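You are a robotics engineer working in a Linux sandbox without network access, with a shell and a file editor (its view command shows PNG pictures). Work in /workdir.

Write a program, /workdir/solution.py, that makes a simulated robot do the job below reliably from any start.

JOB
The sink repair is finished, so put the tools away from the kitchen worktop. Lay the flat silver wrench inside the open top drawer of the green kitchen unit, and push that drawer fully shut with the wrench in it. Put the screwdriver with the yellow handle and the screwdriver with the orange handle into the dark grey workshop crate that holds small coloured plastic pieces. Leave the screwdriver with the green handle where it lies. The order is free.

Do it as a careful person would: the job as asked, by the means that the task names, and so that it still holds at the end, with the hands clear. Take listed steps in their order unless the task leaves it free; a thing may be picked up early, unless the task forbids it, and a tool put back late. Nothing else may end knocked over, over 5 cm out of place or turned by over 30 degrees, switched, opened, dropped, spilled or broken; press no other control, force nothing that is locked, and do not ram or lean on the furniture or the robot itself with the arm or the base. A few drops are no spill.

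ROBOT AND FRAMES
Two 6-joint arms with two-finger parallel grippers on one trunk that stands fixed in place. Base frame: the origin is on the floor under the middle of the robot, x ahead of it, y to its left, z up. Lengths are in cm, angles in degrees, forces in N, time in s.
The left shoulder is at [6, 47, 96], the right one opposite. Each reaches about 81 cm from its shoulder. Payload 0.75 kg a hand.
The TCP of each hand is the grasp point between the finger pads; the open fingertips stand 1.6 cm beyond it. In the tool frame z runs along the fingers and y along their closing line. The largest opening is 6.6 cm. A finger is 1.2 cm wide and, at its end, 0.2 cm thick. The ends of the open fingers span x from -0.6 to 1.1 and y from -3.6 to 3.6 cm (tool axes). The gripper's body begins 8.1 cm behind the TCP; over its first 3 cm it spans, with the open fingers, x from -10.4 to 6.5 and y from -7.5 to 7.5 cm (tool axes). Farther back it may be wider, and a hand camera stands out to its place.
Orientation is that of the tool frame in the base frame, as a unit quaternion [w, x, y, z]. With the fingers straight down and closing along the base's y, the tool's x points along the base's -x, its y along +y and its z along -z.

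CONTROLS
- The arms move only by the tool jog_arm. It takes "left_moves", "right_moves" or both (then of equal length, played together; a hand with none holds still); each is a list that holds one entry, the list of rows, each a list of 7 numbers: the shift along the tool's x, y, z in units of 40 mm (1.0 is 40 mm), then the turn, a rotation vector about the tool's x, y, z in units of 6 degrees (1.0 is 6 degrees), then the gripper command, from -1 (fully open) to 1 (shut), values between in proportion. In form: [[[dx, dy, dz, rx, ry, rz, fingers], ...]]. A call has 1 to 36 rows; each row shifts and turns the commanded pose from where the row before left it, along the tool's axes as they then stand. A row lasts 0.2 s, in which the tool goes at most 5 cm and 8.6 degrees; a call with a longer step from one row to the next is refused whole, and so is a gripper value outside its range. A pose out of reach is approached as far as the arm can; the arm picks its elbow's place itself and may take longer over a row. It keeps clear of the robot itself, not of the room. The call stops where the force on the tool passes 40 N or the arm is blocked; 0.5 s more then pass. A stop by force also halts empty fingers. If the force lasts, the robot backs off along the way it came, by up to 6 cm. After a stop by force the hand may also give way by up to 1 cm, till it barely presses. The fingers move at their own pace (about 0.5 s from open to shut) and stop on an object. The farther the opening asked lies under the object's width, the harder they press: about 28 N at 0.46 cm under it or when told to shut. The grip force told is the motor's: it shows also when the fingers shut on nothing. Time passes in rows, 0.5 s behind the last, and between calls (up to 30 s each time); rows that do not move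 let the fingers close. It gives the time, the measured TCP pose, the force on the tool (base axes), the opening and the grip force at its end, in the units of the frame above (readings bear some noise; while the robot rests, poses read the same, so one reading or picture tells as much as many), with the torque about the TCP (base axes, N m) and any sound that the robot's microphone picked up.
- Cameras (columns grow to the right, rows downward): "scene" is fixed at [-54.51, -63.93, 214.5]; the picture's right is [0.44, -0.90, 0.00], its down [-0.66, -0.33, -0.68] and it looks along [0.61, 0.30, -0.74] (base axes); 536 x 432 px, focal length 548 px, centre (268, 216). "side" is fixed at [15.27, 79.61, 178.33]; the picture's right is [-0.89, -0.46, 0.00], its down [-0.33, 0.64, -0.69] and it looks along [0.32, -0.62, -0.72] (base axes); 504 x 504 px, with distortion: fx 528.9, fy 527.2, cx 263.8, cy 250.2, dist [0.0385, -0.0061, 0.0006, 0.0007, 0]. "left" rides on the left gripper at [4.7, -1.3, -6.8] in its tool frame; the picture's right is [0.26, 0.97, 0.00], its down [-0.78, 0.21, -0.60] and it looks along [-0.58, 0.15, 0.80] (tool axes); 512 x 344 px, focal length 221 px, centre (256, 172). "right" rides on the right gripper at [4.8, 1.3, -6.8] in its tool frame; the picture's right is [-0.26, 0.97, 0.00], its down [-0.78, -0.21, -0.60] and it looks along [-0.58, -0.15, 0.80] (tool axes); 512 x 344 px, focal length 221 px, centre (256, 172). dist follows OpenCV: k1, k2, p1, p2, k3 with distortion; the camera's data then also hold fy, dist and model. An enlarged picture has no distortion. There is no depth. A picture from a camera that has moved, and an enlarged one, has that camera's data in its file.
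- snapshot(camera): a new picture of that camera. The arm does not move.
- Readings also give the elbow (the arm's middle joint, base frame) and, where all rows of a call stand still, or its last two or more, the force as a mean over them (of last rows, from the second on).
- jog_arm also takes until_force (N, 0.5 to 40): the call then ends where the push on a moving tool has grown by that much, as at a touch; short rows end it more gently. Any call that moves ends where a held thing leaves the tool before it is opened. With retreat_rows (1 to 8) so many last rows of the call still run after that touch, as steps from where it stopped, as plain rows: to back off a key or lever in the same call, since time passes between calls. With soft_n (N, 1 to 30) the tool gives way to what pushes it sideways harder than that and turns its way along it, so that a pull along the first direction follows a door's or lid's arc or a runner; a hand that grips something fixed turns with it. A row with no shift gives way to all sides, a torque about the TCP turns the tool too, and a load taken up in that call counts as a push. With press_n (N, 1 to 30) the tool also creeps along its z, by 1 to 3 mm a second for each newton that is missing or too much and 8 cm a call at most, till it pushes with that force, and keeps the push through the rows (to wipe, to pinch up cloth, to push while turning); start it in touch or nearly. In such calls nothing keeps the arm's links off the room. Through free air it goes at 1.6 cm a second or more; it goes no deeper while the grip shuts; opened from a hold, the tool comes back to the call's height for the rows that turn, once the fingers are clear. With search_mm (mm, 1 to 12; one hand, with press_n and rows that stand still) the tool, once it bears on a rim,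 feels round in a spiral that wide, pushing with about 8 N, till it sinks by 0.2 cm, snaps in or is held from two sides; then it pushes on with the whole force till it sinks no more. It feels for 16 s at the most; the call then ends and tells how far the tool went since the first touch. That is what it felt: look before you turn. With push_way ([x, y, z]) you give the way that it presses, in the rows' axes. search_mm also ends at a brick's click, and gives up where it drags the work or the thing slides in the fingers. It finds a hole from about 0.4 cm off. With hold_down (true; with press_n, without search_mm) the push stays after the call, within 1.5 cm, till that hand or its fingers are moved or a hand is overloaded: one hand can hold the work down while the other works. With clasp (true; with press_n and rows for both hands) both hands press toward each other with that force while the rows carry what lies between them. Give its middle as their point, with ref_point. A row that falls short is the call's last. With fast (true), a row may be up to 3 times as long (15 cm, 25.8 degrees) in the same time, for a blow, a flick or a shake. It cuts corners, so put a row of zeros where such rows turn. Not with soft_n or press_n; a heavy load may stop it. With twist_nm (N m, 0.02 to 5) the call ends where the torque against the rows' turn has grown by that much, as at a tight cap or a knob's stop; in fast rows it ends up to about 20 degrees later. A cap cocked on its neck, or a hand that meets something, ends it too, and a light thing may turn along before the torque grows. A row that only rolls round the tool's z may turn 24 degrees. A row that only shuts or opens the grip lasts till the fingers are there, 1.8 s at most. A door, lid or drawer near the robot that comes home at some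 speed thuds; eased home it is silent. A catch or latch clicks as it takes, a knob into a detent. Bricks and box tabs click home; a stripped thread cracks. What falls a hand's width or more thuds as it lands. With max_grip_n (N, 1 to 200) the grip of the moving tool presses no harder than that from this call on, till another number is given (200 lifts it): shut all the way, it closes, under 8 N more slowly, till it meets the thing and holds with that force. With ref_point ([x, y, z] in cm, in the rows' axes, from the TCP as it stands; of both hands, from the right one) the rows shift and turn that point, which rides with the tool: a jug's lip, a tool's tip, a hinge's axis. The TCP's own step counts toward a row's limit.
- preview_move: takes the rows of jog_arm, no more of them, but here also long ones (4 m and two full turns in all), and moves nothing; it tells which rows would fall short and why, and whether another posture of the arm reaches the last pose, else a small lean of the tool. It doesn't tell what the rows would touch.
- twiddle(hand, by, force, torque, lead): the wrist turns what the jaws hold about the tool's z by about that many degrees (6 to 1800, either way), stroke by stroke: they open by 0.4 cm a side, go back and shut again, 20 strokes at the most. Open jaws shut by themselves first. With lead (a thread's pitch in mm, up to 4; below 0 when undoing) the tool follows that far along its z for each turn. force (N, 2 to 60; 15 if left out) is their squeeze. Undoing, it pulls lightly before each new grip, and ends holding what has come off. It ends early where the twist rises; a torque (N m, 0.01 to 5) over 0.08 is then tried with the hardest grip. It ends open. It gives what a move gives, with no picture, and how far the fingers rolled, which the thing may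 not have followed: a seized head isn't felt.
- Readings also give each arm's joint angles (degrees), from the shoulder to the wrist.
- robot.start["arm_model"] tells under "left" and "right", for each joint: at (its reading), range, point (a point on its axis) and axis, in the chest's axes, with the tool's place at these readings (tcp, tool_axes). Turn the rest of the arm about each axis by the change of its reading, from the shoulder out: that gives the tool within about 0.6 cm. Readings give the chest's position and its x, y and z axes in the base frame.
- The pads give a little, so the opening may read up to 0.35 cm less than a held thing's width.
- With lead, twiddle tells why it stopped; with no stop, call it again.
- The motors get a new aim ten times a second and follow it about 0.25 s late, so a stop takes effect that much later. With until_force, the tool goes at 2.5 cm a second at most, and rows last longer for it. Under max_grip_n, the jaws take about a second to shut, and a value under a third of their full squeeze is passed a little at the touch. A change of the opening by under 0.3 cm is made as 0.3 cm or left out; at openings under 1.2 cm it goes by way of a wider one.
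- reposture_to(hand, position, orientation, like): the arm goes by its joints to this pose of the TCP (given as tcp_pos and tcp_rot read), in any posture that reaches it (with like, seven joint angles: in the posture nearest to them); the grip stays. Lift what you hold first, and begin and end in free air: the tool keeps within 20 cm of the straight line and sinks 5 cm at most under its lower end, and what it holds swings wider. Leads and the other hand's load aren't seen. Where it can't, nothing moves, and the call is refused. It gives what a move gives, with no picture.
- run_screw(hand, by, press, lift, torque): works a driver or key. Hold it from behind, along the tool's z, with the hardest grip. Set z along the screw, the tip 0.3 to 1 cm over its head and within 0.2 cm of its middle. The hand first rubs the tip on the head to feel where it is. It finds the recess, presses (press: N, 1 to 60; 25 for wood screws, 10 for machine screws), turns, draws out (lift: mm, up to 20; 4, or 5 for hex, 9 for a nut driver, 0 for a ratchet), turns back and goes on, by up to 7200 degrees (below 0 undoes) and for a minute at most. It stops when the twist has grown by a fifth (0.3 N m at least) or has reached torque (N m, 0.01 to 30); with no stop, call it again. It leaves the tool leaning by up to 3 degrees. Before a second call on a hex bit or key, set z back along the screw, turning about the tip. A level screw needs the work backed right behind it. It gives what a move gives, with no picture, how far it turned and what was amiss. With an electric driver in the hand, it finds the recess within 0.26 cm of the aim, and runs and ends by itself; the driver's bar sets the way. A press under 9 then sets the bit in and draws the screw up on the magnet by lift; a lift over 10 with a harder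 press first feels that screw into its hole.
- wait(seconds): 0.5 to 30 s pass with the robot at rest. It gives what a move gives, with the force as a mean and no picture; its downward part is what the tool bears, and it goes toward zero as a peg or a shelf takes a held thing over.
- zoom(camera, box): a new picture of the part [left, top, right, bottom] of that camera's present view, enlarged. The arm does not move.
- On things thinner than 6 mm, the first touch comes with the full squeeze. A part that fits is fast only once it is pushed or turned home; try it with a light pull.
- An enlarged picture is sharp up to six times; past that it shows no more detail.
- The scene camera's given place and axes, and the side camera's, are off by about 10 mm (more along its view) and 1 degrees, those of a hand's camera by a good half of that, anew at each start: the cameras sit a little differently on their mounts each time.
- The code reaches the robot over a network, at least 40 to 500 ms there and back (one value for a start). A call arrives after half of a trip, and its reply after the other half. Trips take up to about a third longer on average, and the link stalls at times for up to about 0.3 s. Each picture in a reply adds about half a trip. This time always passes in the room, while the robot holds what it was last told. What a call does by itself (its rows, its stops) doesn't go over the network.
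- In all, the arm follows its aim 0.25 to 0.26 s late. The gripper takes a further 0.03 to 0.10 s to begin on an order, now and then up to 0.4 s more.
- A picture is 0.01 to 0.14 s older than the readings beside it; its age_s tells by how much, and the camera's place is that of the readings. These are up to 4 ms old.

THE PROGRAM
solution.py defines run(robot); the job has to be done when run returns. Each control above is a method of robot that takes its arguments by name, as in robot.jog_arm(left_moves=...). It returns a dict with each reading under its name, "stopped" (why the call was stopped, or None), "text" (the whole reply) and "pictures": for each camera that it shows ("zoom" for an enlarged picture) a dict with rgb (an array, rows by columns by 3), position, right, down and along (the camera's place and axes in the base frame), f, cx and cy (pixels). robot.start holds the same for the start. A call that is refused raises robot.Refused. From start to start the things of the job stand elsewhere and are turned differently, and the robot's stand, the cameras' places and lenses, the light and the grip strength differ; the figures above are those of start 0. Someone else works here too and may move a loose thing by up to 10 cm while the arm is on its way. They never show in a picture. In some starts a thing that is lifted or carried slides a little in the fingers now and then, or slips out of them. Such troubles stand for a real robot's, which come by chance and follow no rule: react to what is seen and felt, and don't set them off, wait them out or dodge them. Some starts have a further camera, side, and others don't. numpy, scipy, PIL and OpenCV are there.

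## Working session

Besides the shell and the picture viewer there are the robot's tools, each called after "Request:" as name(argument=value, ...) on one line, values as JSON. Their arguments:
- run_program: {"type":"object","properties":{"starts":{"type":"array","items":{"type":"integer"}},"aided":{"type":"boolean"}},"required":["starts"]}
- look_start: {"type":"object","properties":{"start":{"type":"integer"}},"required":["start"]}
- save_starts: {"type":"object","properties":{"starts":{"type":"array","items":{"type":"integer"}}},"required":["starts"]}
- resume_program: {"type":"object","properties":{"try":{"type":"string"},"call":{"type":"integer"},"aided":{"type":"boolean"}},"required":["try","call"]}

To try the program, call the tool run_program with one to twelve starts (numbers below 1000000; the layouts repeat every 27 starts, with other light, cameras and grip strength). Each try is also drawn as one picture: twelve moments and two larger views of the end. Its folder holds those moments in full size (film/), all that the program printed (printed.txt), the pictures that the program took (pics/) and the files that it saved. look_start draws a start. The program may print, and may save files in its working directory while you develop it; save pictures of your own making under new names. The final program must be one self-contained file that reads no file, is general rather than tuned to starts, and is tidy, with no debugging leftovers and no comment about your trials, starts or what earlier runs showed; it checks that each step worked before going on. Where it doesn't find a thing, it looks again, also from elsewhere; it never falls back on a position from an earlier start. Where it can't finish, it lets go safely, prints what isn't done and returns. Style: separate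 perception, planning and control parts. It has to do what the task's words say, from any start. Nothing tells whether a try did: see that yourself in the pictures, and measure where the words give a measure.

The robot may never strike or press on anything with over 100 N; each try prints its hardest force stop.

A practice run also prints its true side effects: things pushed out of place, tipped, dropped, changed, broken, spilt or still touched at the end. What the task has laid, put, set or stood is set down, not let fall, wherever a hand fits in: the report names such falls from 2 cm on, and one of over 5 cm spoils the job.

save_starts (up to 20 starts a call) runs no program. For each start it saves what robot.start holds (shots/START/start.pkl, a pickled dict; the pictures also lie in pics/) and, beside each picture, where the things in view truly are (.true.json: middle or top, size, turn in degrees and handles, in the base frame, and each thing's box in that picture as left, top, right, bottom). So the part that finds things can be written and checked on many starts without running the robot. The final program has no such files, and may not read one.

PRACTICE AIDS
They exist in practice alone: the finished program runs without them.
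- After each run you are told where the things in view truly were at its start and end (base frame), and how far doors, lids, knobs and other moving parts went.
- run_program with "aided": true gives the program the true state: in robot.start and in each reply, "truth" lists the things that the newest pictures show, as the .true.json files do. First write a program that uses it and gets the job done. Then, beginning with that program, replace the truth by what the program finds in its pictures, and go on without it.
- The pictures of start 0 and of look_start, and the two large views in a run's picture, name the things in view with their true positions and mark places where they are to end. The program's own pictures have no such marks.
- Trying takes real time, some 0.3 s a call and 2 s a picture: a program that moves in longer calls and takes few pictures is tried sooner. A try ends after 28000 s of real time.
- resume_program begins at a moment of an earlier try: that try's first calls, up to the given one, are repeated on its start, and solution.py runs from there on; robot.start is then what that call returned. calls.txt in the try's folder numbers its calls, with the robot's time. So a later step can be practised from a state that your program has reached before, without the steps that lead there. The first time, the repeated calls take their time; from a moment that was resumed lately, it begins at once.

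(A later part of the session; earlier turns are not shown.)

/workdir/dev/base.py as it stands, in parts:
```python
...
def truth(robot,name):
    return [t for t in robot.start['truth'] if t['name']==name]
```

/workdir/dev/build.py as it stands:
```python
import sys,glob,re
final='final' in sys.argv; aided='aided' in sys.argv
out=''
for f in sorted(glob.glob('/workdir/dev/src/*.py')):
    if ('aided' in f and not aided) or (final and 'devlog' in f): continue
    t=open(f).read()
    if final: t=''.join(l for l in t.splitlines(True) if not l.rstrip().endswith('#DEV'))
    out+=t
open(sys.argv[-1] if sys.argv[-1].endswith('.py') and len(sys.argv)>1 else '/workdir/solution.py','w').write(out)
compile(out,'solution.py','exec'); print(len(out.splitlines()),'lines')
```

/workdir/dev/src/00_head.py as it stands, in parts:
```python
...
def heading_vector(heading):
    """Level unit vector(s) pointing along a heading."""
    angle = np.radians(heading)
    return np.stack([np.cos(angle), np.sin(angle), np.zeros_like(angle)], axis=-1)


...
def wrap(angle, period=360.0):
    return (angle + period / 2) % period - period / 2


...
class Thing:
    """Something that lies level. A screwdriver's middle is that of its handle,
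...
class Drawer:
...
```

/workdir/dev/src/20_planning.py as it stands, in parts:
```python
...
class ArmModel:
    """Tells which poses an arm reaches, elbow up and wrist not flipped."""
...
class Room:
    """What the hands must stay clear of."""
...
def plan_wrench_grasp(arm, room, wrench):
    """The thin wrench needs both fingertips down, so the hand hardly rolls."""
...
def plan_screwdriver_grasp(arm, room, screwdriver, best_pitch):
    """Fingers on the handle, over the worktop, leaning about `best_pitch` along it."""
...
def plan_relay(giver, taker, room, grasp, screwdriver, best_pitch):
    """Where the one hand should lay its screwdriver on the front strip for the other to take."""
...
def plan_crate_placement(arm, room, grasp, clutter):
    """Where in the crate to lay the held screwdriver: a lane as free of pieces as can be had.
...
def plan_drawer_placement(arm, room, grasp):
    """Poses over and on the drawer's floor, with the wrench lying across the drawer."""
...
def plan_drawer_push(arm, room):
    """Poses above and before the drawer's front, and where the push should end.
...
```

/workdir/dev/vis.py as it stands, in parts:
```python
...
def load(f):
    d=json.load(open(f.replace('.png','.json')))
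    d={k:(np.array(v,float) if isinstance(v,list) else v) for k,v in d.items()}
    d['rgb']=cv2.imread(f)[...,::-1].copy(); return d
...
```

```bash
cd /workdir && python3 dev/summ.py; cat dev/summ.py; python3 - <<'E'
import json,pickle
print(json.dumps(json.load(open('shots/0/pics/000_scene.true.json')))[:3500])
s=pickle.load(open('shots/0/start.pkl','rb')); print(s.keys()); print(s['arm_model']['left'])
E
```

```text
0 ['scene', 'right', 'left', 'side'] L [30.03, 47.04, 115.76] R [26.51, -32.38, 121.81] cam [-54.51 -63.93 214.5 ] 547.7 (432, 536, 3) [-0.0, -0.0, 96.01]
     ('scrap crate', (71.9, 42.9, 97.2)) [40.0, 30.0, 12.0] 85.0   
     ('screwdriver', (52.0, -5.3, 92.1)) [2.2, 2.2, 18.0] 82.0   
     ('screwdriver', (52.0, 15.7, 92.1)) [2.2, 2.2, 18.0] 82.0   
     ('ten millimeter wrench', (65.9, -30.6, 91.3)) [2.4, 21.1, 0.6] 99.0   
     ('top kitchen unit drawer', (48.2, -72.9, 78.7)) None None [[23.7, -72.9, 80.5]] 32.0 [-1.0, 0.0, 0.0]
     ('top kitchen unit drawer inside', (54.8, -72.9, 76.8)) [51.3, 48.6] -90.0   
1 ['scene', 'right', 'left', 'side'] L [30.0, 47.04, 115.82] R [23.75, -34.48, 121.84] cam [  1.99 -87.01 196.55] 385.9 (432, 536, 3) [-0.0, 0.0, 95.99]
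     ('scrap crate', (73.4, 39.9, 97.0)) [40.0, 30.0, 12.0] 12.0   
     ('screwdriver', (52.0, -10.3, 92.1)) [2.2, 2.2, 18.0] 82.0   
     ('screwdriver', (52.0, 10.7, 92.1)) [2.2, 2.2, 18.0] 82.0   
     ('ten millimeter wrench', (62.3, -42.7, 91.3)) [2.4, 21.1, 0.6] -20.0   
     ('top kitchen unit drawer', (48.2, -77.8, 78.7)) None None [[23.7, -77.8, 80.5]] 32.0 [-1.0, 0.0, 0.0]
     ('top kitchen unit drawer inside', (54.8, -77.8, 76.8)) [51.3, 48.6] -90.0   
2 ['scene', 'right', 'left', 'side'] L [30.05, 47.05, 115.77] R [27.46, -31.64, 121.9] cam [ 38.9   69.31 190.86] 373.5 (432, 536, 3) [-0.01, -0.0, 95.99]
     ('scrap crate', (79.6, 44.9, 97.0)) [40.0, 30.0, 12.0] -176.0   
     ('screwdriver', (57.0, -5.3, 92.1)) [2.2, 2.2, 18.0] 82.0   
     ('screwdriver', (57.0, 15.7, 92.1)) [2.2, 2.2, 18.0] 82.0   
     ('ten millimeter wrench', (67.9, -44.5, 91.3)) [2.4, 21.1, 0.6] -66.0   
     ('top kitchen unit drawer', (53.2, -72.8, 78.7)) None None [[28.7, -72.8, 80.5]] 32.0 [-1.0, 0.0, 0.0]
     ('top kitchen unit drawer inside', (59.8, -72.8, 76.8)) [51.3, 48.6] -90.0   
3 ['scene', 'right', 'left', 'side'] L [30.0, 46.96, 115.79] R [29.07, -30.16, 121.78] cam [ 28.35 -89.58 200.09] 377.0 (432, 536, 3) [-0.0, -0.01, 96.0]
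     ('scrap crate', (79.2, 40.3, 97.2)) [40.0, 30.0, 12.0] -8.0   
     ('screwdriver', (57.0, -5.3, 92.1)) [2.2, 2.2, 18.0] 82.0   
     ('screwdriver', (57.0, 15.7, 92.1)) [2.2, 2.2, 18.0] 82.0   
     ('ten millimeter wrench', (73.0, -39.7, 91.3)) [2.4, 21.1, 0.6] 40.0   
     ('top kitchen unit drawer', (53.2, -72.9, 78.7)) None None [[28.7, -72.9, 80.5]] 32.0 [-1.0, 0.0, 0.0]
     ('top kitchen unit drawer inside', (59.8, -72.9, 76.8)) [51.3, 48.6] -90.0   
4 ['scene', 'right', 'left', 'side'] L [30.05, 46.99, 115.8] R [28.68, -30.51, 121.85] cam [ -10.88 -110.81  177.56] 408.9 (432, 536, 3) [0.01, 0.03, 95.99]
     ('mug', (65.0, 56.8, 95.7)) [11.6, 7.8, 9.5] 90.0 [[65.0, 62.2, 96.5]]  
     ('scrap crate', (73.5, 31.8, 97.0)) [40.0, 30.0, 12.0] 7.0   
     ('screwdriver', (47.0, -20.3, 92.1)) [2.2, 2.2, 18.0] 82.0   
     ('screwdriver', (47.0, 0.7, 92.1)) [2.2, 2.2, 18.0] 82.0   
     ('teaspoon', (59.5, 65.0, 91.7)) [14.0, 2.9, 1.4] 100.0 [[59.8, 63.1, 91.7]]  
     ('ten millimeter wrench', (61.7, -53.7, 91.3)) [2.4, 21.1, 0.6] 160.0   
     ('top kitchen unit drawer', (43.2, -87.9, 78.7)) None None [[18.7, -87.9, 80.5]] 32.0 [-1.0, 0.0, 0.0]
     ('top kitchen unit drawer inside', (49.8, -87.9, 76.8)) [51.3, 48.6] -90.0   
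5 ['scene', 'right', 'left', 'side'] L [30.11, 47.02, 115.81] R [23.86, -34.39, 121.92] cam [ 28.24 -87.06 204.33] 374.0 (432, 536, 3) [-0.0, -0.01, 95.99]
     ('scrap crate', (72.8, 42.4, 97.2)) [40.0, 30.0, 12.0] -176.0   
     ('screwdriver', (52.0, -5.3, 92.1)) [2.2, 2.2, 18.0] 82.0   
     ('screwdriver', (52.0, 15.7, 92.1)) [2.2, 2.2, 18.0] 82.0   
     ('ten millimeter wrench', (63.1, -40.8, 91.3)) [2.4, 21.1, 0.6] -123.0   
     ('top kitchen unit drawer', (48.2, -72.9, 78.7)) None None [[23.7, -72.9, 80.5]] 32.0 [-1.0, 0.0, 0.0]
     ('top kitchen unit drawer inside', (54.8, -72.9, 76.8)) [51.3, 48.6] -90.0   
6 ['scene', 'right', 'left', 'side'] L [30.04, 46.98, 115.83] R [28.4, -39.16, 121.87] cam [ 50.14 120.41 180.06] 593.5 (432, 536, 3) [0.0, 0.01, 95.99]
     ('scrap crate', (77.0, 42.6, 97.0)) [40.0, 30.0, 12.0] -2.0   
     ('screwdriver', (52.0, -5.3, 92.1)) [2.2, 2.2, 18.0] 82.0   
     ('screwdriver', (52.0, 15.7, 92.1)) [2.2, 2.2, 18.0] 82.0   
     ('ten millimeter wrench', (65.6, -38.9, 91.3)) [2.4, 21.1, 0.6] 37.0   
     ('top kitchen unit drawer', (48.2, -72.9, 78.7)) None None [[23.7, -72.9, 80.5]] 32.0 [-1.0, 0.0, 0.0]
     ('top kitchen unit drawer inside', (54.8, -72.9, 76.8)) [51.3, 48.6] -90.0   
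7 ['scene', 'right', 'left', 'side'] L [29.99, 47.04, 115.81] R [27.79, -40.43, 121.88] cam [ 21.17  70.47 200.9 ] 445.2 (432, 536, 3) [0.0, -0.01, 96.0]
     ('scrap crate', (76.2, 43.5, 97.2)) [40.0, 30.0, 12.0] 173.0   
     ('screwdriver', (47.0, -5.3, 92.1)) [2.2, 2.2, 18.0] 82.0   
     ('screwdriver', (47.0, 15.7, 92.1)) [2.2, 2.2, 18.0] 82.0   
     ('ten millimeter wrench', (76.8, -33.7, 91.3)) [2.4, 21.1, 0.6] 75.0   
     ('top kitchen unit drawer', (43.2, -72.9, 78.7)) None None [[18.7, -72.9, 80.5]] 32.0 [-1.0, 0.0, 0.0]
     ('top kitchen unit drawer inside', (49.8, -72.9, 76.8)) [51.3, 48.6] -90.0   
8 ['scene', 'right', 'left', 'side'] L [30.01, 47.05, 115.79] R [23.07, -34.91, 121.85] cam [-21.68 -56.04 195.76] 430.7 (432, 536, 3) [0.0, -0.01, 95.98]
     ('scrap crate', (70.4, 43.6, 97.2)) [40.0, 30.0, 12.0] 10.0   
     ('screwdriver', (47.0, -5.3, 92.1)) [2.2, 2.2, 18.0] 82.0   
     ('screwdriver', (47.0, 15.7, 92.1)) [2.2, 2.2, 18.0] 82.0   
     ('ten millimeter wrench', (58.4, -35.7, 91.3)) [2.4, 21.1, 0.6] 59.0   
     ('top kitchen unit drawer', (43.2, -72.8, 78.7)) None None [[18.7, -72.8, 80.5]] 32.0 [-1.0, 0.0, 0.0]
     ('top kitchen unit drawer inside', (49.8, -72.8, 76.8)) [51.3, 48.6] -90.0   
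9 ['scene', 'right', 'left', 'side'] L [30.01, 47.01, 115.82] R [23.03, -34.95, 121.89] cam [-16.63 -43.33 200.69] 425.0 (432, 536, 3) [-0.01, 0.02, 95.99]
     ('scrap crate', (74.2, 43.3, 97.2)) [40.0, 30.0, 12.0] 10.0   
     ('screwdriver', (52.0, -5.3, 92.1)) [2.2, 2.2, 18.0] 82.0   
     ('screwdriver', (52.0, 15.7, 92.1)) [2.2, 2.2, 18.0] 82.0   
     ('ten millimeter wrench', (68.5, -44.8, 91.3)) [2.4, 21.1, 0.6] 108.0   
     ('top kitchen unit drawer', (48.2, -72.9, 78.7)) None None [[23.7, -72.9, 80.5]] 32.0 [-1.0, 0.0, 0.0]
     ('top kitchen unit drawer inside', (54.8, -72.9, 76.8)) [51.3, 48.6] -90.0   
10 ['scene', 'right', 'left', 'side'] L [30.05, 47.05, 115.8] R [27.16, -31.91, 121.85] cam [ 34.39 108.38 202.38] 532.0 (432, 536, 3) [-0.01, -0.01, 96.0]
     ('scrap crate', (77.0, 42.9, 97.2)) [40.0, 30.0, 12.0] 159.0   
     ('screwdriver', (52.0, -5.3, 92.1)) [2.2, 2.2, 18.0] 82.0   
     ('screwdriver', (52.0, 15.7, 92.1)) [2.2, 2.2, 18.0] 82.0   
     ('ten millimeter wrench', (68.7, -35.4, 91.3)) [2.4, 21.1, 0.6] -123.0   
     ('top kitchen unit drawer', (48.2, -72.8, 78.7)) None None [[23.7, -72.8, 80.5]] 32.0 [-1.0, 0.0, 0.0]
     ('top kitchen unit drawer inside', (54.8, -72.8, 76.8)) [51.3, 48.6] -90.0   
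11 ['scene', 'right', 'left', 'side'] L [30.04, 46.97, 115.84] R [26.16, -37.36, 121.89] cam [ 24.09 -92.06 198.94] 374.4 (432, 536, 3) [0.0, -0.03, 96.01]
     ('scrap crate', (75.5, 42.9, 97.2)) [40.0, 30.0, 12.0] 19.0   
     ('screwdriver', (52.0, -5.3, 92.1)) [2.2, 2.2, 18.0] 82.0   
     ('screwdriver', (52.0, 15.7, 92.1)) [2.2, 2.2, 18.0] 82.0   
     ('ten millimeter wrench', (70.0, -42.7, 91.3)) [2.4, 21.1, 0.6] 50.0   
     ('top kitchen unit drawer', (48.2, -72.9, 78.7)) None None [[23.7, -72.9, 80.5]] 32.0 [-1.0, 0.0, 0.0]
     ('top kitchen unit drawer inside', (54.8, -72.9, 76.8)) [51.3, 48.6] -90.0   
12 ['scene', 'right', 'left', 'side'] L [30.01, 46.96, 115.8] R [27.04, -31.99, 121.84] cam [ 36.63 111.52 207.6 ] 512.4 (432, 536, 3) [0.02, -0.01, 95.99]
     ('scrap crate', (75.8, 54.6, 97.0)) [40.0, 30.0, 12.0] -180.0   
     ('screwdriver', (52.0, -0.3, 92.1)) [2.2, 2.2, 18.0] 82.0   
     ('screwdriver', (52.0, 20.7, 92.1)) [2.2, 2.2, 18.0] 82.0   
     ('ten millimeter wrench', (64.9, -41.8, 91.3)) [2.4, 21.1, 0.6] 87.0   
     ('top kitchen unit drawer', (48.2, -67.8, 78.7)) None None [[23.7, -67.8, 80.5]] 32.0 [-1.0, 0.0, 0.0]
     ('top kitchen unit drawer inside', (54.8, -67.8, 76.8)) [51.3, 48.6] -90.0   
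13 ['scene', 'right', 'left', 'side'] L [30.01, 47.04, 115.8] R [29.41, -29.85, 121.79] cam [ 31.8   87.46 172.4 ] 419.6 (432, 536, 3) [-0.01, -0.01, 96.01]
     ('scrap crate', (74.7, 48.7, 97.0)) [40.0, 30.0, 12.0] 1.0   
     ('screwdriver', (52.0, -5.3, 92.1)) [2.2, 2.2, 18.0] 82.0   
     ('screwdriver', (52.0, 15.7, 92.1)) [2.2, 2.2, 18.0] 82.0   
     ('ten millimeter wrench', (66.6, -37.9, 91.3)) [2.4, 21.1, 0.6] -74.0   
     ('top kitchen unit drawer', (48.2, -72.8, 78.7)) None None [[23.7, -72.8, 80.5]] 32.0 [-1.0, 0.0, 0.0]
     ('top kitchen unit drawer inside', (54.8, -72.8, 76.8)) [51.3, 48.6] -90.0   
14 ['scene', 'right', 'left', 'side'] L [30.03, 46.96, 115.78] R [30.1, -35.54, 121.86] cam [ 30.26 -90.82 202.15] 366.0 (432, 536, 3) [-0.01, -0.02, 96.01]
     ('scrap crate', (78.5, 48.6, 97.0)) [40.0, 30.0, 12.0] 178.0   
     ('screwdriver', (52.0, -5.3, 92.1)) [2.2, 2.2, 18.0] 82.0   
     ('screwdriver', (52.0, 15.7, 92.1)) [2.2, 2.2, 18.0] 82.0   
     ('ten millimeter wrench', (71.3, -38.0, 91.3)) [2.4, 21.1, 0.6] -163.0   
     ('top kitchen unit drawer', (48.2, -72.8, 78.7)) None None [[23.7, -72.8, 80.5]] 32.0 [-1.0, 0.0, 0.0]
     ('top kitchen unit drawer inside', (54.8, -72.8, 76.8)) [51.3, 48.6] -90.0   
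15 ['scene', 'right', 'left', 'side'] L [30.04, 47.01, 115.84] R [28.42, -30.68, 121.83] cam [ 38.56  74.73 192.57] 360.1 (432, 536, 3) [0.02, 0.01, 96.0]
     ('scrap crate', (63.0, 42.4, 97.2)) [40.0, 30.0, 12.0] 94.0   
     ('screwdriver', (47.0, -5.3, 92.1)) [2.2, 2.2, 18.0] 82.0   
     ('screwdriver', (47.0, 15.7, 92.1)) [2.2, 2.2, 18.0] 82.0   
     ('ten millimeter wrench', (58.0, -31.1, 91.3)) [2.4, 21.1, 0.6] -107.0   
     ('top kitchen unit drawer', (43.2, -72.9, 78.7)) None None [[18.7, -72.9, 80.5]] 32.0 [-1.0, 0.0, 0.0]
     ('top kitchen unit drawer inside', (49.8, -72.9, 76.8)) [51.3, 48.6] -90.0   
16 ['scene', 'right', 'left', 'side'] L [30.01, 47.02, 115.86] R [28.07, -31.08, 121.85] cam [ 39.4  -92.73 202.74] 370.6 (432, 536, 3) [0.01, -0.0, 96.01]
     ('scrap crate', (80.7, 49.2, 97.0)) [40.0, 30.0, 12.0] 1.0   
     ('screwdriver', (52.0, -5.3, 92.1)) [2.2, 2.2, 18.0] 82.0   
     ('screwdriver', (52.0, 15.7, 92.1)) [2.2, 2.2, 18.0] 82.0   
     ('ten millimeter wrench', (63.6, -36.6, 91.3)) [2.4, 21.1, 0.6] -125.0   
     ('top kitchen unit drawer', (48.2, -72.9, 78.7)) None None [[23.7, -72.9, 80.5]] 32.0 [-1.0, 0.0, 0.0]
     ('top kitchen unit drawer inside', (54.8, -72.9, 76.8)) [51.3, 48.6] -90.0   
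17 ['scene', 'right', 'left', 'side'] L [30.05, 47.01, 115.81] R [27.41, -31.59, 121.83] cam [ 43.88 -92.52 203.2 ] 371.0 (432, 536, 3) [-0.02, -0.0, 96.0]
     ('scrap crate', (78.2, 43.0, 97.2)) [40.0, 30.0, 12.0] 167.0   
     ('screwdriver', (52.0, -5.3, 92.1)) [2.2, 2.2, 18.0] 82.0   
     ('screwdriver', (52.0, 15.7, 92.1)) [2.2, 2.2, 18.0] 82.0   
     ('ten millimeter wrench', (60.5, -38.5, 91.3)) [2.4, 21.1, 0.6] 19.0   
     ('top kitchen unit drawer', (48.2, -72.9, 78.7)) None None [[23.7, -72.9, 80.5]] 32.0 [-1.0, 0.0, 0.0]
     ('top kitchen unit drawer inside', (54.8, -72.9, 76.8)) [51.3, 48.6] -90.0   
18 ['scene', 'right', 'left', 'side'] L [30.03, 47.0, 115.78] R [27.53, -31.5, 121.79] cam [ 51.58  76.98 190.35] 358.3 (432, 536, 3) [0.0, -0.0, 96.01]
     ('scrap crate', (72.8, 42.7, 97.2)) [40.0, 30.0, 12.0] -85.0   
     ('screwdriver', (52.0, -5.3, 92.1)) [2.2, 2.2, 18.0] 82.0   
     ('screwdriver', (52.0, 15.7, 92.1)) [2.2, 2.2, 18.0] 82.0   
     ('ten millimeter wrench', (65.7, -35.5, 91.3)) [2.4, 21.1, 0.6] 116.0   
     ('top kitchen unit drawer', (48.2, -72.9, 78.7)) None None [[23.7, -72.9, 80.5]] 32.0 [-1.0, 0.0, 0.0]
     ('top kitchen unit drawer inside', (54.8, -72.9, 76.8)) [51.3, 48.6] -90.0   
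19 ['scene', 'right', 'left', 'side'] L [30.04, 47.01, 115.76] R [28.72, -30.39, 121.88] cam [-20.68 -59.31 232.79] 516.3 (432, 536, 3) [-0.0, -0.01, 96.0]
     ('scrap crate', (80.0, 49.8, 97.0)) [40.0, 30.0, 12.0] -6.0   
     ('screwdriver', (52.0, -0.3, 92.1)) [2.2, 2.2, 18.0] 82.0   
     ('screwdriver', (52.0, 20.7, 92.1)) [2.2, 2.2, 18.0] 82.0   
     ('ten millimeter wrench', (70.7, -35.4, 91.3)) [2.4, 21.1, 0.6] 51.0   
     ('top kitchen unit drawer', (48.2, -67.9, 78.7)) None None [[23.7, -67.9, 80.5]] 32.0 [-1.0, 0.0, 0.0]
     ('top kitchen unit drawer inside', (54.8, -67.9, 76.8)) [51.3, 48.6] -90.0   
20 ['scene', 'right', 'left', 'side'] L [30.0, 46.99, 115.76] R [29.48, -29.78, 121.84] cam [ 16.13 -86.62 198.4 ] 378.4 (432, 536, 3) [0.0, 0.01, 95.99]
     ('scrap crate', (76.6, 42.2, 97.2)) [40.0, 30.0, 12.0] 6.0   
     ('screwdriver', (57.0, -5.3, 92.1)) [2.2, 2.2, 18.0] 82.0   
     ('screwdriver', (57.0, 15.7, 92.1)) [2.2, 2.2, 18.0] 82.0   
     ('ten millimeter wrench', (73.5, -41.1, 91.3)) [2.4, 21.1, 0.6] -73.0   
     ('top kitchen unit drawer', (53.2, -72.9, 78.7)) None None [[28.7, -72.9, 80.5]] 32.0 [-1.0, 0.0, 0.0]
     ('top kitchen unit drawer inside', (59.8, -72.9, 76.8)) [51.3, 48.6] -90.0   
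21 ['scene', 'right', 'left', 'side'] L [30.03, 47.02, 115.85] R [28.0, -37.83, 121.83] cam [ 29.92  92.44 211.05] 525.7 (432, 536, 3) [-0.0, -0.0, 96.0]
     ('scrap crate', (75.6, 39.5, 97.2)) [40.0, 30.0, 12.0] 173.0   
     ('screwdriver', (52.0, -5.3, 92.1)) [2.2, 2.2, 18.0] 82.0   
     ('screwdriver', (52.0, 15.7, 92.1)) [2.2, 2.2, 18.0] 82.0   
     ('ten millimeter wrench', (74.9, -36.1, 91.5)) [2.4, 21.1, 0.6] 176.0   
     ('top kitchen unit drawer', (48.2, -72.9, 78.7)) None None [[23.7, -72.9, 80.5]] 32.0 [-1.0, 0.0, 0.0]
     ('top kitchen unit drawer inside', (54.8, -72.9, 76.8)) [51.3, 48.6] -90.0   
22 ['scene', 'right', 'left', 'side'] L [30.03, 46.99, 115.78] R [30.15, -29.04, 121.81] cam [ 54.98  70.87 193.39] 349.6 (432, 536, 3) [-0.02, 0.0, 96.0]
     ('scrap crate', (79.5, 47.0, 97.0)) [40.0, 30.0, 12.0] -178.0   
     ('screwdriver', (52.0, -5.3, 92.1)) [2.2, 2.2, 18.0] 82.0   
     ('screwdriver', (52.0, 15.7, 92.1)) [2.2, 2.2, 18.0] 82.0   
     ('ten millimeter wrench', (65.3, -36.6, 91.3)) [2.4, 21.1, 0.6] -167.0   
     ('top kitchen unit drawer', (48.2, -72.8, 78.7)) None None [[23.7, -72.8, 80.5]] 32.0 [-1.0, 0.0, 0.0]
     ('top kitchen unit drawer inside', (54.8, -72.8, 76.8)) [51.3, 48.6] -90.0   
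23 ['scene', 'right', 'left', 'side'] L [30.03, 47.04, 115.79] R [30.41, -28.83, 121.78] cam [ 36.33  68.2  193.4 ] 384.9 (432, 536, 3) [-0.01, 0.01, 95.99]
     ('scrap crate', (78.4, 49.4, 97.2)) [40.0, 30.0, 12.0] 178.0   
     ('screwdriver', (52.0, 4.7, 92.1)) [2.2, 2.2, 18.0] 82.0   
     ('screwdriver', (52.0, 25.7, 92.1)) [2.2, 2.2, 18.0] 82.0   
     ('ten millimeter wrench', (68.0, -23.9, 91.3)) [2.4, 21.1, 0.6] 88.0   
     ('top kitchen unit drawer', (48.2, -62.9, 78.7)) None None [[23.7, -62.9, 80.5]] 32.0 [-1.0, 0.0, 0.0]
     ('top kitchen unit drawer inside', (54.8, -62.9, 76.8)) [51.3, 48.6] -90.0   
24 ['scene', 'right', 'left', 'side'] L [30.06, 47.0, 115.81] R [27.28, -22.66, 121.82] cam [ 36.82  82.27 190.82] 362.5 (432, 536, 3) [0.0, -0.01, 96.02]
     ('scrap crate', (75.3, 54.1, 97.2)) [40.0, 30.0, 12.0] 164.0   
     ('screwdriver', (52.0, 4.7, 92.1)) [2.2, 2.2, 18.0] 82.0   
     ('screwdriver', (52.0, 25.7, 92.1)) [2.2, 2.2, 18.0] 82.0   
     ('ten millimeter wrench', (62.7, -32.7, 91.3)) [2.4, 21.1, 0.6] -56.0   
     ('top kitchen unit drawer', (48.2, -62.9, 78.7)) None None [[23.7, -62.9, 80.5]] 32.0 [-1.0, 0.0, 0.0]
     ('top kitchen unit drawer inside', (54.8, -62.9, 76.8)) [51.3, 48.6] -90.0   
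25 ['scene', 'right', 'left', 'side'] L [30.01, 46.97, 115.78] R [30.54, -28.6, 121.86] cam [ -1.29 -57.1  201.57] 389.7 (432, 536, 3) [-0.01, 0.01, 96.01]
     ('scrap crate', (76.7, 54.9, 97.0)) [40.0, 30.0, 12.0] 5.0   
     ('screwdriver', (52.0, 4.7, 92.1)) [2.2, 2.2, 18.0] 82.0   
     ('screwdriver', (52.0, 25.7, 92.1)) [2.2, 2.2, 18.0] 82.0   
     ('ten millimeter wrench', (65.5, -25.5, 91.3)) [2.4, 21.1, 0.6] 90.0   
     ('top kitchen unit drawer', (48.2, -62.9, 78.7)) None None [[23.7, -62.9, 80.5]] 32.0 [-1.0, 0.0, 0.0]
     ('top kitchen unit drawer inside', (54.8, -62.9, 76.8)) [51.3, 48.6] -90.0   
26 ['scene', 'right', 'left', 'side'] L [29.99, 47.06, 115.82] R [25.8, -32.95, 121.88] cam [-42.   -52.16 172.43] 397.1 (432, 536, 3) [-0.0, -0.01, 96.0]
     ('scrap crate', (72.4, 43.1, 97.2)) [40.0, 30.0, 12.0] -169.0   
     ('screwdriver', (52.0, -5.3, 92.1)) [2.2, 2.2, 18.0] 82.0   
     ('screwdriver', (52.0, 15.7, 92.1)) [2.2, 2.2, 18.0] 82.0   
     ('ten millimeter wrench', (64.8, -39.8, 91.3)) [2.4, 21.1, 0.6] 37.0   
     ('top kitchen unit drawer', (48.2, -72.8, 78.7)) None None [[23.7, -72.8, 80.5]] 32.0 [-1.0, 0.0, 0.0]
     ('top kitchen unit drawer inside', (54.8, -72.8, 76.8)) [51.3, 48.6] -90.0   
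27 ['scene', 'right', 'left', 'side'] L [30.01, 47.05, 115.77] R [24.91, -33.62, 121.82] cam [ 25.33 119.54 189.1 ] 593.5 (432, 536, 3) [-0.01, 0.0, 96.0]
     ('scrap crate', (71.9, 43.0, 97.2)) [40.0, 30.0, 12.0] 85.0   
     ('screwdriver', (52.0, -5.3, 92.1)) [2.2, 2.2, 18.0] 82.0   
     ('screwdriver', (52.0, 15.7, 92.1)) [2.2, 2.2, 18.0] 82.0   
     ('ten millimeter wrench', (66.0, -30.6, 91.3)) [2.4, 21.1, 0.6] 99.0   
     ('top kitchen unit drawer', (48.2, -72.8, 78.7)) None None [[23.7, -72.8, 80.5]] 32.0 [-1.0, 0.0, 0.0]
     ('top kitchen unit drawer inside', (54.8, -72.8, 76.8)) [51.3, 48.6] -90.0   
28 ['scene', 'right', 'left', 'side'] L [29.99, 47.05, 115.82] R [25.68, -33.1, 121.85] cam [  7.52 -86.19 200.17] 372.3 (432, 536, 3) [-0.0, -0.0, 95.99]
     ('scrap crate', (73.4, 39.9, 97.0)) [40.0, 30.0, 12.0] 12.0   
     ('screwdriver', (52.0, -10.3, 92.1)) [2.2, 2.2, 18.0] 82.0   
     ('screwdriver', (52.0, 10.7, 92.1)) [2.2, 2.2, 18.0] 82.0   
     ('ten millimeter wrench', (62.3, -42.7, 91.3)) [2.4, 21.1, 0.6] -20.0   
     ('top kitchen unit drawer', (48.2, -77.8, 78.7)) None None [[23.7, -77.8, 80.5]] 32.0 [-1.0, 0.0, 0.0]
     ('top kitchen unit drawer inside', (54.8, -77.8, 76.8)) [51.3, 48.6] -90.0   
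29 ['scene', 'right', 'left', 'side'] L [30.05, 47.02, 115.75] R [26.78, -37.89, 121.91] cam [ 45.75  78.47 230.83] 457.1 (432, 536, 3) [-0.02, -0.01, 96.0]
     ('scrap crate', (79.6, 44.9, 97.0)) [40.0, 30.0, 12.0] -176.0   
     ('screwdriver', (57.0, -5.3, 92.1)) [2.2, 2.2, 18.0] 82.0   
     ('screwdriver', (57.0, 15.7, 92.1)) [2.2, 2.2, 18.0] 82.0   
     ('ten millimeter wrench', (67.9, -44.5, 91.3)) [2.4, 21.1, 0.6] -66.0   
     ('top kitchen unit drawer', (53.2, -72.9, 78.7)) None None [[28.7, -72.9, 80.5]] 32.0 [-1.0, 0.0, 0.0]
     ('top kitchen unit drawer inside', (59.8, -72.9, 76.8)) [51.3, 48.6] -90.0   
30 ['scene', 'right', 'left', 'side'] L [30.0, 46.98, 115.79] R [28.85, -30.39, 121.78] cam [ 33.96 -93.22 199.39] 382.6 (432, 536, 3) [-0.01, -0.02, 96.0]
     ('scrap crate', (79.2, 40.3, 97.2)) [40.0, 30.0, 12.0] -8.0   
     ('screwdriver', (57.0, -5.3, 92.1)) [2.2, 2.2, 18.0] 82.0   
     ('screwdriver', (57.0, 15.7, 92.1)) [2.2, 2.2, 18.0] 82.0   
     ('ten millimeter wrench', (73.0, -39.7, 91.3)) [2.4, 21.1, 0.6] 40.0   
     ('top kitchen unit drawer', (53.2, -72.9, 78.7)) None None [[28.7, -72.9, 80.5]] 32.0 [-1.0, 0.0, 0.0]
     ('top kitchen unit drawer inside', (59.8, -72.9, 76.8)) [51.3, 48.6] -90.0   
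31 ['scene', 'right', 'left', 'side'] L [30.02, 46.98, 115.82] R [27.44, -31.67, 121.9] cam [ 54.55  62.19 188.98] 347.4 (432, 536, 3) [0.0, 0.01, 95.99]
     ('mug', (65.0, 56.8, 95.7)) [11.6, 7.8, 9.5] 90.0 [[65.0, 62.2, 96.5]]  
     ('scrap crate', (73.5, 31.8, 97.0)) [40.0, 30.0, 12.0] 7.0   
     ('screwdriver', (47.0, -20.3, 92.1)) [2.2, 2.2, 18.0] 82.0   
     ('screwdriver', (47.0, 0.7, 92.1)) [2.2, 2.2, 18.0] 82.0   
     ('teaspoon', (59.5, 65.0, 91.7)) [14.0, 2.9, 1.4] 100.0 [[59.8, 63.1, 91.7]]  
     ('ten millimeter wrench', (61.7, -53.7, 91.3)) [2.4, 21.1, 0.6] 160.0   
     ('top kitchen unit drawer', (43.2, -87.9, 78.7)) None None [[18.7, -87.9, 80.5]] 32.0 [-1.0, 0.0, 0.0]
     ('top kitchen unit drawer inside', (49.8, -87.9, 76.8)) [51.3, 48.6] -90.0   
32 ['scene', 'right', 'left', 'side'] L [30.07, 47.02, 115.79] R [25.02, -33.59, 121.9] cam [ 45.56 153.91 203.65] 593.5 (432, 536, 3) [-0.02, -0.03, 96.0]
     ('scrap crate', (72.8, 42.4, 97.2)) [40.0, 30.0, 12.0] -176.0   
     ('screwdriver', (52.0, -5.3, 92.1)) [2.2, 2.2, 18.0] 82.0   
     ('screwdriver', (52.0, 15.7, 92.1)) [2.2, 2.2, 18.0] 82.0   
     ('ten millimeter wrench', (63.1, -40.8, 91.3)) [2.4, 21.1, 0.6] -123.0   
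     ('top kitchen unit drawer', (48.2, -72.9, 78.7)) None None [[23.7, -72.9, 80.5]] 32.0 [-1.0, 0.0, 0.0]
     ('top kitchen unit drawer inside', (54.8, -72.9, 76.8)) [51.3, 48.6] -90.0   
33 ['scene', 'right', 'left', 'side'] L [30.05, 46.97, 115.82] R [26.76, -32.17, 121.85] cam [ 25.05 -88.86 199.04] 371.2 (432, 536, 3) [-0.01, -0.01, 96.0]
     ('scrap crate', (77.0, 42.6, 97.0)) [40.0, 30.0, 12.0] -2.0   
     ('screwdriver', (52.0, -5.3, 92.1)) [2.2, 2.2, 18.0] 82.0   
     ('screwdriver', (52.0, 15.7, 92.1)) [2.2, 2.2, 18.0] 82.0   
     ('ten millimeter wrench', (65.6, -38.9, 91.3)) [2.4, 21.1, 0.6] 37.0   
     ('top kitchen unit drawer', (48.2, -72.9, 78.7)) None None [[23.7, -72.9, 80.5]] 32.0 [-1.0, 0.0, 0.0]
     ('top kitchen unit drawer inside', (54.8, -72.9, 76.8)) [51.3, 48.6] -90.0   
34 ['scene', 'right', 'left', 'side'] L [29.96, 47.07, 115.83] R [29.18, -30.01, 121.83] cam [-50.17 -90.06 222.61] 490.7 (432, 536, 3) [0.01, -0.01, 96.01]
     ('scrap crate', (76.2, 43.5, 97.2)) [40.0, 30.0, 12.0] 173.0   
     ('screwdriver', (47.0, -5.3, 92.1)) [2.2, 2.2, 18.0] 82.0   
     ('screwdriver', (47.0, 15.7, 92.1)) [2.2, 2.2, 18.0] 82.0   
     ('ten millimeter wrench', (76.8, -33.7, 91.3)) [2.4, 21.1, 0.6] 75.0   
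     ('top kitchen unit drawer', (43.2, -72.8, 78.7)) None None [[18.7, -72.8, 80.5]] 32.0 [-1.0, 0.0, 0.0]
     ('top kitchen unit drawer inside', (49.8, -72.8, 76.8)) [51.3, 48.6] -90.0   
35 ['scene', 'right', 'left', 'side'] L [30.03, 47.05, 115.75] R [27.66, -31.4, 121.83] cam [ 42.79  77.37 185.29] 369.0 (432, 536, 3) [0.0, 0.01, 96.0]
     ('scrap crate', (70.4, 43.6, 97.2)) [40.0, 30.0, 12.0] 10.0   
     ('screwdriver', (47.0, -5.3, 92.1)) [2.2, 2.2, 18.0] 82.0   
     ('screwdriver', (47.0, 15.7, 92.1)) [2.2, 2.2, 18.0] 82.0   
     ('ten millimeter wrench', (58.4, -35.7, 91.3)) [2.4, 21.1, 0.6] 59.0   
     ('top kitchen unit drawer', (43.2, -72.8, 78.7)) None None [[18.7, -72.8, 80.5]] 32.0 [-1.0, 0.0, 0.0]
     ('top kitchen unit drawer inside', (49.8, -72.8, 76.8)) [51.3, 48.6] -90.0   
36 ['scene', 'right', 'left', 'side'] L [29.95, 46.98, 115.79] R [28.53, -30.71, 121.89] cam [-37.83 -64.09 170.14] 408.0 (432, 536, 3) [0.0, -0.02, 96.02]
     ('scrap crate', (74.2, 43.3, 97.2)) [40.0, 30.0, 12.0] 10.0   
     ('screwdriver', (52.0, -5.3, 92.1)) [2.2, 2.2, 18.0] 82.0   
     ('screwdriver', (52.0, 15.7, 92.1)) [2.2, 2.2, 18.0] 82.0   
     ('ten millimeter wrench', (68.5, -44.8, 91.3)) [2.4, 21.1, 0.6] 108.0   
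     ('top kitchen unit drawer', (48.2, -72.9, 78.7)) None None [[23.7, -72.9, 80.5]] 32.0 [-1.0, 0.0, 0.0]
     ('top kitchen unit drawer inside', (54.8, -72.9, 76.8)) [51.3, 48.6] -90.0   
37 ['scene', 'right', 'left', 'side'] L [30.02, 47.01, 115.81] R [25.5, -37.18, 121.84] cam [ 37.1   63.86 197.65] 350.6 (432, 536, 3) [0.01, -0.01, 96.0]
     ('scrap crate', (77.0, 42.8, 97.2)) [40.0, 30.0, 12.0] 159.0   
     ('screwdriver', (52.0, -5.3, 92.1)) [2.2, 2.2, 18.0] 82.0   
     ('screwdriver', (52.0, 15.7, 92.1)) [2.2, 2.2, 18.0] 82.0   
     ('ten millimeter wrench', (68.7, -35.4, 91.3)) [2.4, 21.1, 0.6] -123.0   
     ('top kitchen unit drawer', (48.2, -72.9, 78.7)) None None [[23.7, -72.9, 80.5]] 32.0 [-1.0, 0.0, 0.0]
     ('top kitchen unit drawer inside', (54.8, -72.9, 76.8)) [51.3, 48.6] -90.0   
38 ['scene', 'right', 'left', 'side'] L [30.03, 46.97, 115.83] R [25.96, -32.86, 121.84] cam [-29.58 -47.86 186.87] 392.9 (432, 536, 3) [-0.01, -0.0, 96.02]
     ('scrap crate', (75.5, 42.9, 97.2)) [40.0, 30.0, 12.0] 19.0   
     ('screwdriver', (52.0, -5.3, 92.1)) [2.2, 2.2, 18.0] 82.0   
     ('screwdriver', (52.0, 15.7, 92.1)) [2.2, 2.2, 18.0] 82.0   
     ('ten millimeter wrench', (70.0, -42.7, 91.3)) [2.4, 21.1, 0.6] 50.0   
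     ('top kitchen unit drawer', (48.2, -72.9, 78.7)) None None [[23.7, -72.9, 80.5]] 32.0 [-1.0, 0.0, 0.0]
     ('top kitchen unit drawer inside', (54.8, -72.9, 76.8)) [51.3, 48.6] -90.0   
39 ['scene', 'right', 'left', 'side'] L [30.02, 46.97, 115.82] R [16.76, -71.84, 121.07] cam [ 41.21  82.62 189.77] 367.7 (432, 536, 3) [0.01, 0.02, 96.0]
     ('scrap crate', (75.8, 54.6, 97.0)) [40.0, 30.0, 12.0] -180.0   
     ('screwdriver', (52.0, -0.3, 92.1)) [2.2, 2.2, 18.0] 82.0   
     ('screwdriver', (52.0, 20.7, 92.1)) [2.2, 2.2, 18.0] 82.0   
     ('ten millimeter wrench', (64.8, -41.8, 91.3)) [2.4, 21.1, 0.6] 87.0   
     ('top kitchen unit drawer', (48.2, -67.9, 78.7)) None None [[23.7, -67.9, 80.5]] 32.0 [-1.0, 0.0, 0.0]
     ('top kitchen unit drawer inside', (54.8, -67.9, 76.8)) [51.3, 48.6] -90.0   
import json,pickle,sys,glob,os
for n in sorted(int(x) for x in os.listdir('shots')):
    s=pickle.load(open(f'shots/{n}/start.pkl','rb'))
    th={}
    for f in glob.glob(f'shots/{n}/pics/*.true.json'):
        for t in json.load(open(f))['things']:
            if t['name']=='failed print': continue
            th[(t['name'],tuple(t.get('centre',t.get('top'))))]=t
    print(n, list(s['pictures']), 'L',s['left_tcp_pos'],'R',s['right_tcp_pos'], 'cam',s['pictures']['scene']['position'], s['pictures']['scene']['f'],s['pictures']['scene']['rgb'].shape, s['chest position'])
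    for k,t in sorted(th.items()):
        print('    ',k,t.get('size'),t.get('yaw'),t.get('handles',''),t.get('now',''),t.get('axis',''))
{"time_s": 0.0, "things": [{"name": "ten millimeter wrench", "centre": [65.9, -30.6, 91.3], "size": [2.4, 21.1, 0.6], "yaw": 99.0, "tilt": 0, "foot_top_z": [91.0, 91.6], "box": [335, 176, 356, 223]}, {"name": "top kitchen unit drawer inside", "top": [54.8, -72.9, 76.8], "size": [51.3, 48.6], "yaw": -90.0}, {"name": "top kitchen unit drawer", "centre": [48.2, -72.9, 78.7], "handles": [[23.7, -72.9, 80.5]], "moves": "slides", "axis": [-1.0, 0.0, 0.0], "now": 32.0, "shut_open": [0.0, 47.5], "box": [342, 245, 536, 428]}, {"name": "screwdriver", "centre": [52.0, -5.3, 92.1], "size": [2.2, 2.2, 18.0], "yaw": 82.0, "tilt": 90, "foot_top_z": [91.0, 93.2], "box": [241, 178, 270, 218]}, {"name": "scrap crate", "centre": [71.9, 42.9, 97.2], "size": [40.0, 30.0, 12.0], "yaw": 85.0, "tilt": 0, "foot_top_z": [91.0, 103.3], "box": [88, 61, 231, 164]}, {"name": "screwdriver", "centre": [52.0, 15.7, 92.1], "size": [2.2, 2.2, 18.0], "yaw": 82.0, "tilt": 90, "foot_top_z": [91.0, 93.2], "box": [183, 159, 214, 196]}, {"name": "failed print", "centre": [63.3, 41.7, 92.8], "size": [3.2, 2.6, 2.3], "yaw": -126.0, "tilt": 0, "foot_top_z": [91.7, 94.0]}, {"name": "failed print", "centre": [63.3, 56.7, 92.7], "size": [3.2, 2.6, 2.3], "yaw": 27.0, "tilt": 0, "foot_top_z": [91.5, 93.9]}, {"name": "failed print", "centre": [64.7, 50.6, 92.8], "size": [3.2, 2.6, 2.3], "yaw": -152.0, "tilt": 0, "foot_top_z": [91.6, 93.9]}, {"name": "failed print", "centre": [64.1, 29.3, 92.9], "size": [3.2, 2.6, 2.3], "yaw": 168.0, "tilt": 0, "foot_top_z": [91.8, 94.1]}]}
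dict_keys(['stopped', 'text', 'clock', 'left_tcp_pos', 'left_tcp_rot', 'left_contact_force', 'left_torque', 'left_width', 'left_grasp_force', 'left_joint angles', 'left_elbow', 'right_tcp_pos', 'right_tcp_rot', 'right_contact_force', 'right_torque', 'right_width', 'right_grasp_force', 'right_joint angles', 'right_elbow', 'chest position', 'chest axes', 'pictures', 'arm_model'])
{'at': [-0.1, -19.22, 0.0, 90.87, 0.05, 108.93, -0.2], 'range': [[-175.0, 175.0], [-104.0, 70.0], [0.0, 0.0], [2.0, 178.0], [-175.0, 175.0], [-105.0, 126.0], [-175.0, 175.0]], 'point': [[6.0, 47.0, -4.8], [6.0, 47.0, 0.0], [6.0, 47.0, 0.0], [1.75, 46.99, 30.29], [20.73, 47.03, 36.58], [30.22, 47.04, 39.73], [30.12, 47.03, 29.26]], 'axis': [[0.0, 0.0, -1.0], [-0.0018, 1.0, 0.0], [0.0, 0.0, 0.0], [-0.0018, 1.0, 0.0], [-0.9492, -0.0017, -0.3148], [-0.0015, 1.0, -0.0009], [0.0102, 0.0009, 0.9999]], 'slides': [False, False, False, False, False, False, False], 'tcp': [30.03, 47.03, 19.76], 'tool_axes': [[-1.0, 0.0012, 0.0094], [0.0012, 1.0, -0.0009], [-0.0094, -0.0009, -1.0]]}
```

View /workdir/start0/pics/000_scene.png

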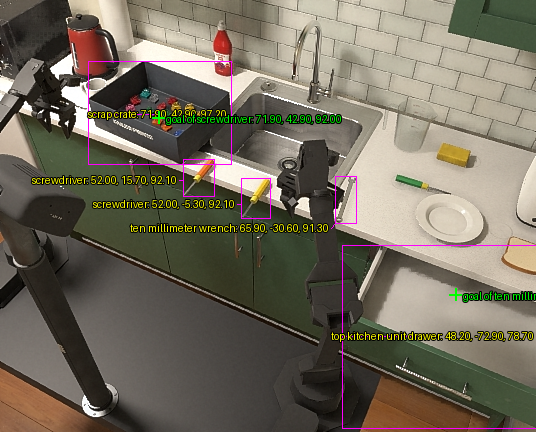

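```bash
cd /workdir && cat > dev/truth.py <<'E'
import json,glob,pickle,numpy as np
def things(n):
    th={}
    for f in glob.glob(f'/workdir/shots/{n}/pics/*.true.json'):
        for t in json.load(open(f))['things']:
            th[(t['name'],tuple(t.get('centre',t.get('top'))))]=t
    return list(th.values())
def parse(S,th):
    o={}
    sd=sorted([t for t in th if t['name']=='screwdriver'],key=lambda t:t['centre'][1])
    for k,t in zip(('yellow','orange'),sd):
        h=t['yaw']-90.; o[k]=S.Thing(np.array(t['centre'])+4.5*S.heading_vector(h),h)
    for t in th:
        if 'wrench' in t['name']: o['wrench']=S.Thing(np.array(t['centre']),S.wrap(t['yaw']+90.,180))
        if 'crate' in t['name']: o['crate']=S.Thing(np.array(t['centre']),S.wrap(t['yaw'],180))
        if t['name']=='top kitchen unit drawer':
            o['drawer']=S.Drawer(t['handles'][0][0]+3.6,t['centre'][1]); o['edge']=t['handles'][0][0]+t['now']-0.7
    o['pieces']=np.array([t['centre'] for t in th if t['name']=='failed print'])
    return o
E
cat > dev/t_plan.py <<'E'
import sys,time,pickle,numpy as np,importlib.util
sys.path.insert(0,'/workdir/dev'); import truth, lib as S
np.set_printoptions(precision=1,suppress=True)
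class Cl:
    def __init__(s,P): s.P=P
    def at(s,p):
        if not len(s.P): return np.zeros(p.shape[:-1])
        from scipy.spatial import cKDTree
        return (cKDTree(s.P[:,:2]).query(p[...,:2])[0]<1.7)*1.0
def desc(g):
    return 'None' if g is None else 'c%.1f p%d sk%d'%(g.cost,g.pitch,g.skew)
for n in map(int,sys.argv[1:]):
    st=pickle.load(open(f'shots/{n}/start.pkl','rb')); o=truth.parse(S,truth.things(n))
    L,R=[S.ArmModel(st['arm_model'][k],np.array(st['chest position'])) for k in('left','right')]
    room=S.Room(o['edge'],o['crate'],o['drawer']); t=time.time()
    g=S.plan_wrench_grasp(R,room,o['wrench']); out=f"{n} W {desc(g)}"
    try: S.plan_drawer_placement(R,room,g); S.plan_drawer_push(R,room)
    except S.Setback as e: out+=str(e)
    for k in('orange','yellow'):
        g=S.plan_screwdriver_grasp(L,room,o[k],30); out+=f" | {k[0]} {desc(g)}"
        if k=='yellow':
            g2=S.plan_screwdriver_grasp(R,room,o[k],20); out+=' R '+desc(g2)
            if g2: c,p=S.plan_relay(R,L,room,g2,o[k],30); out+=' relay %.1f %s'%(c,p and p.position)
        elif g:
            c,e,r=S.plan_crate_placement(L,room,g,Cl(o['pieces'])); out+=' place %.1f %s np%d'%(c,r and r.position,len(o['pieces']))
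    print(out,'%.1fs'%(time.time()-t))
E
python3 dev/build.py dev/lib.py && python3 dev/t_plan.py $(seq 0 26)
```

```text
677 lines
0 W c0.7 p21 sk0 | o c0.2 p30 sk0 place 1.9 [72.5 39.1 93.8] np4 | y c8.4 p42 sk-8 R c2.4 p33 sk4 relay 5.4 [58.  -0.3 93.1] 5.5s
1 W c1.0 p15 sk0 | o c0.1 p30 sk0 place 0.5 [70.2 41.1 93.4] np6 | y None R c0.6 p27 sk0 relay 5.8 [58.5 -2.4 93.1] 3.9s
2 W c0.8 p21 sk0 | o c0.1 p30 sk0 place 5.9 [75.3 48.9 93.8] np4 | y None R c5.6 p39 sk4 relay 12.0 [61.8 -0.2 93.1] 3.4s
3 W c6.8 p42 sk10 | o c0.1 p30 sk0 place 6.5 [75.3 41.6 93.8] np4 | y None R c5.6 p39 sk4 relay 12.0 [61.8 -0.3 93.1] 3.4s
4 W c1.6 p15 sk-5the drawer's front is out of reach | o c0.6 p36 sk0 place 1.1 [68.9 33.4 93.7] np3 | y None R c0.1 p21 sk0 relay 2.7 [53.6 -2.3 93.1] 4.3s
5 W c0.4 p12 sk0 | o c0.1 p30 sk0 place 0.7 [69.3 36.  93.4] np9 | y c8.4 p42 sk-8 R c2.4 p33 sk4 relay 5.4 [58.  -0.3 93.1] 4.5s
6 W c2.1 p27 sk5 | o c0.1 p30 sk0 place 2.0 [73.1 45.5 93.8] np4 | y c8.4 p42 sk-8 R c2.4 p33 sk4 relay 5.4 [58.  -0.3 93.1] 4.1s
7 W c5.4 p42 sk5 | o c0.1 p30 sk0 place 1.7 [71.1 42.3 93.6] np6 | y c3.6 p42 sk-8 R c0.6 p27 sk0 relay 2.4 [53.5 -2.3 93.1] 4.8s
8 W c0.2 p0 sk0 | o c0.1 p30 sk0 place 0.2 [66.8 41.9 93.2] np3 | y c3.6 p42 sk-8 R c0.6 p27 sk0 relay 2.4 [53.5 -2.3 93.1] 5.2s
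9 W c0.9 p21 sk0 | o c0.1 p30 sk0 place 0.6 [70.  44.4 93.4] np3 | y c8.4 p42 sk-8 R c2.4 p33 sk4 relay 5.4 [58.  -0.2 93.1] 4.1s
10 W c2.2 p33 sk0 | o c0.1 p30 sk0 place 1.7 [71.7 40.3 93.8] np3 | y c8.4 p42 sk-8 R c2.4 p33 sk4 relay 5.4 [58.  -0.3 93.1] 3.8s
11 W c2.4 p33 sk5 | o c0.1 p30 sk0 place 1.5 [72.1 43.6 93.6] np5 | y c8.3 p42 sk-8 R c2.4 p33 sk4 relay 5.4 [58.  -0.3 93.1] 3.8s
12 W c0.3 p12 sk0 | o c0.1 p30 sk0 place 1.4 [71.8 53.8 93.6] np5 | y c2.6 p42 sk-4 R c5.7 p39 sk8 relay 5.0 [57.9 -0.2 93. ] 4.7s
13 W c0.6 p18 sk0 | o c0.1 p30 sk0 place 0.8 [70.7 50.9 93.6] np7 | y c8.4 p42 sk-8 R c2.4 p33 sk4 relay 5.3 [58.  -0.3 93.1] 4.4s
14 W c16.0 p42 sk25 | o c0.1 p30 sk0 place 3.7 [74.4 45.5 93.8] np2 | y c8.4 p42 sk-8 R c2.4 p33 sk4 relay 5.4 [58.  -0.3 93.1] 4.5s
15 W c0.2 p3 sk0 | o c2.2 p42 sk4 place 0.6 [64.7 46.6 93.8] np10 | y c3.6 p42 sk-8 R c0.6 p27 sk0 relay 2.4 [53.5 -2.3 93.1] 4.4s
16 W c0.7 p15 sk0 | o c0.1 p30 sk0 place 10.3 [75.7 46.4 93.8] np3 | y c8.4 p42 sk-8 R c2.3 p33 sk4 relay 5.3 [58.  -0.3 93.1] 3.4s
17 W c1.3 p9 sk0 | o c0.1 p30 sk0 place 3.4 [73.3 39.7 93.8] np4 | y c8.4 p42 sk-8 R c2.4 p33 sk4 relay 5.4 [58.  -0.3 93.1] 4.7s
18 W c0.6 p18 sk0 | o c0.1 p30 sk0 place 2.2 [73.2 49.5 93.8] np6 | y c8.4 p42 sk-8 R c2.4 p33 sk4 relay 5.3 [58.  -0.3 93.1] 3.9s
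19 W c3.6 p42 sk5 | o c0.1 p30 sk0 place 6.7 [75.6 46.  93.8] np2 | y c2.6 p42 sk-4 R c5.7 p39 sk8 relay 5.0 [57.9 -0.2 93. ] 5.0s
20 W c2.1 p36 sk0 | o c0.1 p30 sk0 place 1.9 [72.2 45.  93.8] np6 | y None R c5.6 p39 sk4 relay 12.0 [61.8 -0.2 93.1] 2.8s
21 W c28.6 p42 sk-35 | o c0.1 p30 sk0 place 1.5 [70.  34.9 93.6] np6 | y c8.4 p42 sk-8 R c2.4 p33 sk4 relay 5.4 [58.  -0.3 93.1] 4.0s
22 W c7.9 p36 sk10 | o c0.1 p30 sk0 place 6.3 [75.4 49.1 93.8] np5 | y c8.4 p42 sk-8 R c2.4 p33 sk4 relay 5.4 [58.  -0.3 93.1] 4.8s
23 W c1.9 p33 sk0 | o c0.1 p30 sk0 place 3.5 [74.2 45.3 93.8] np4 | y c0.6 p36 sk0 R c11.7 p42 sk12 relay 4.6 [57.3  1.7 93. ] 5.3s
24 W c0.3 p12 sk0 | o c0.1 p30 sk0 place 1.1 [70.6 55.6 93.4] np5 | y c0.6 p36 sk0 R c11.7 p42 sk12 relay 4.6 [57.3  1.7 93. ] 4.8s
25 W c1.1 p24 sk0 | o c0.1 p30 sk0 place 2.2 [72.5 56.8 93.8] np6 | y c0.6 p36 sk0 R c11.7 p42 sk12 relay 4.6 [57.3  1.7 93. ] 4.9s
26 W c1.7 p24 sk0 | o c0.1 p30 sk0 place 0.4 [67.6 36.9 93.2] np8 | y c8.4 p42 sk-8 R c2.4 p33 sk4 relay 5.4 [58.  -0.3 93.1] 4.0s
```

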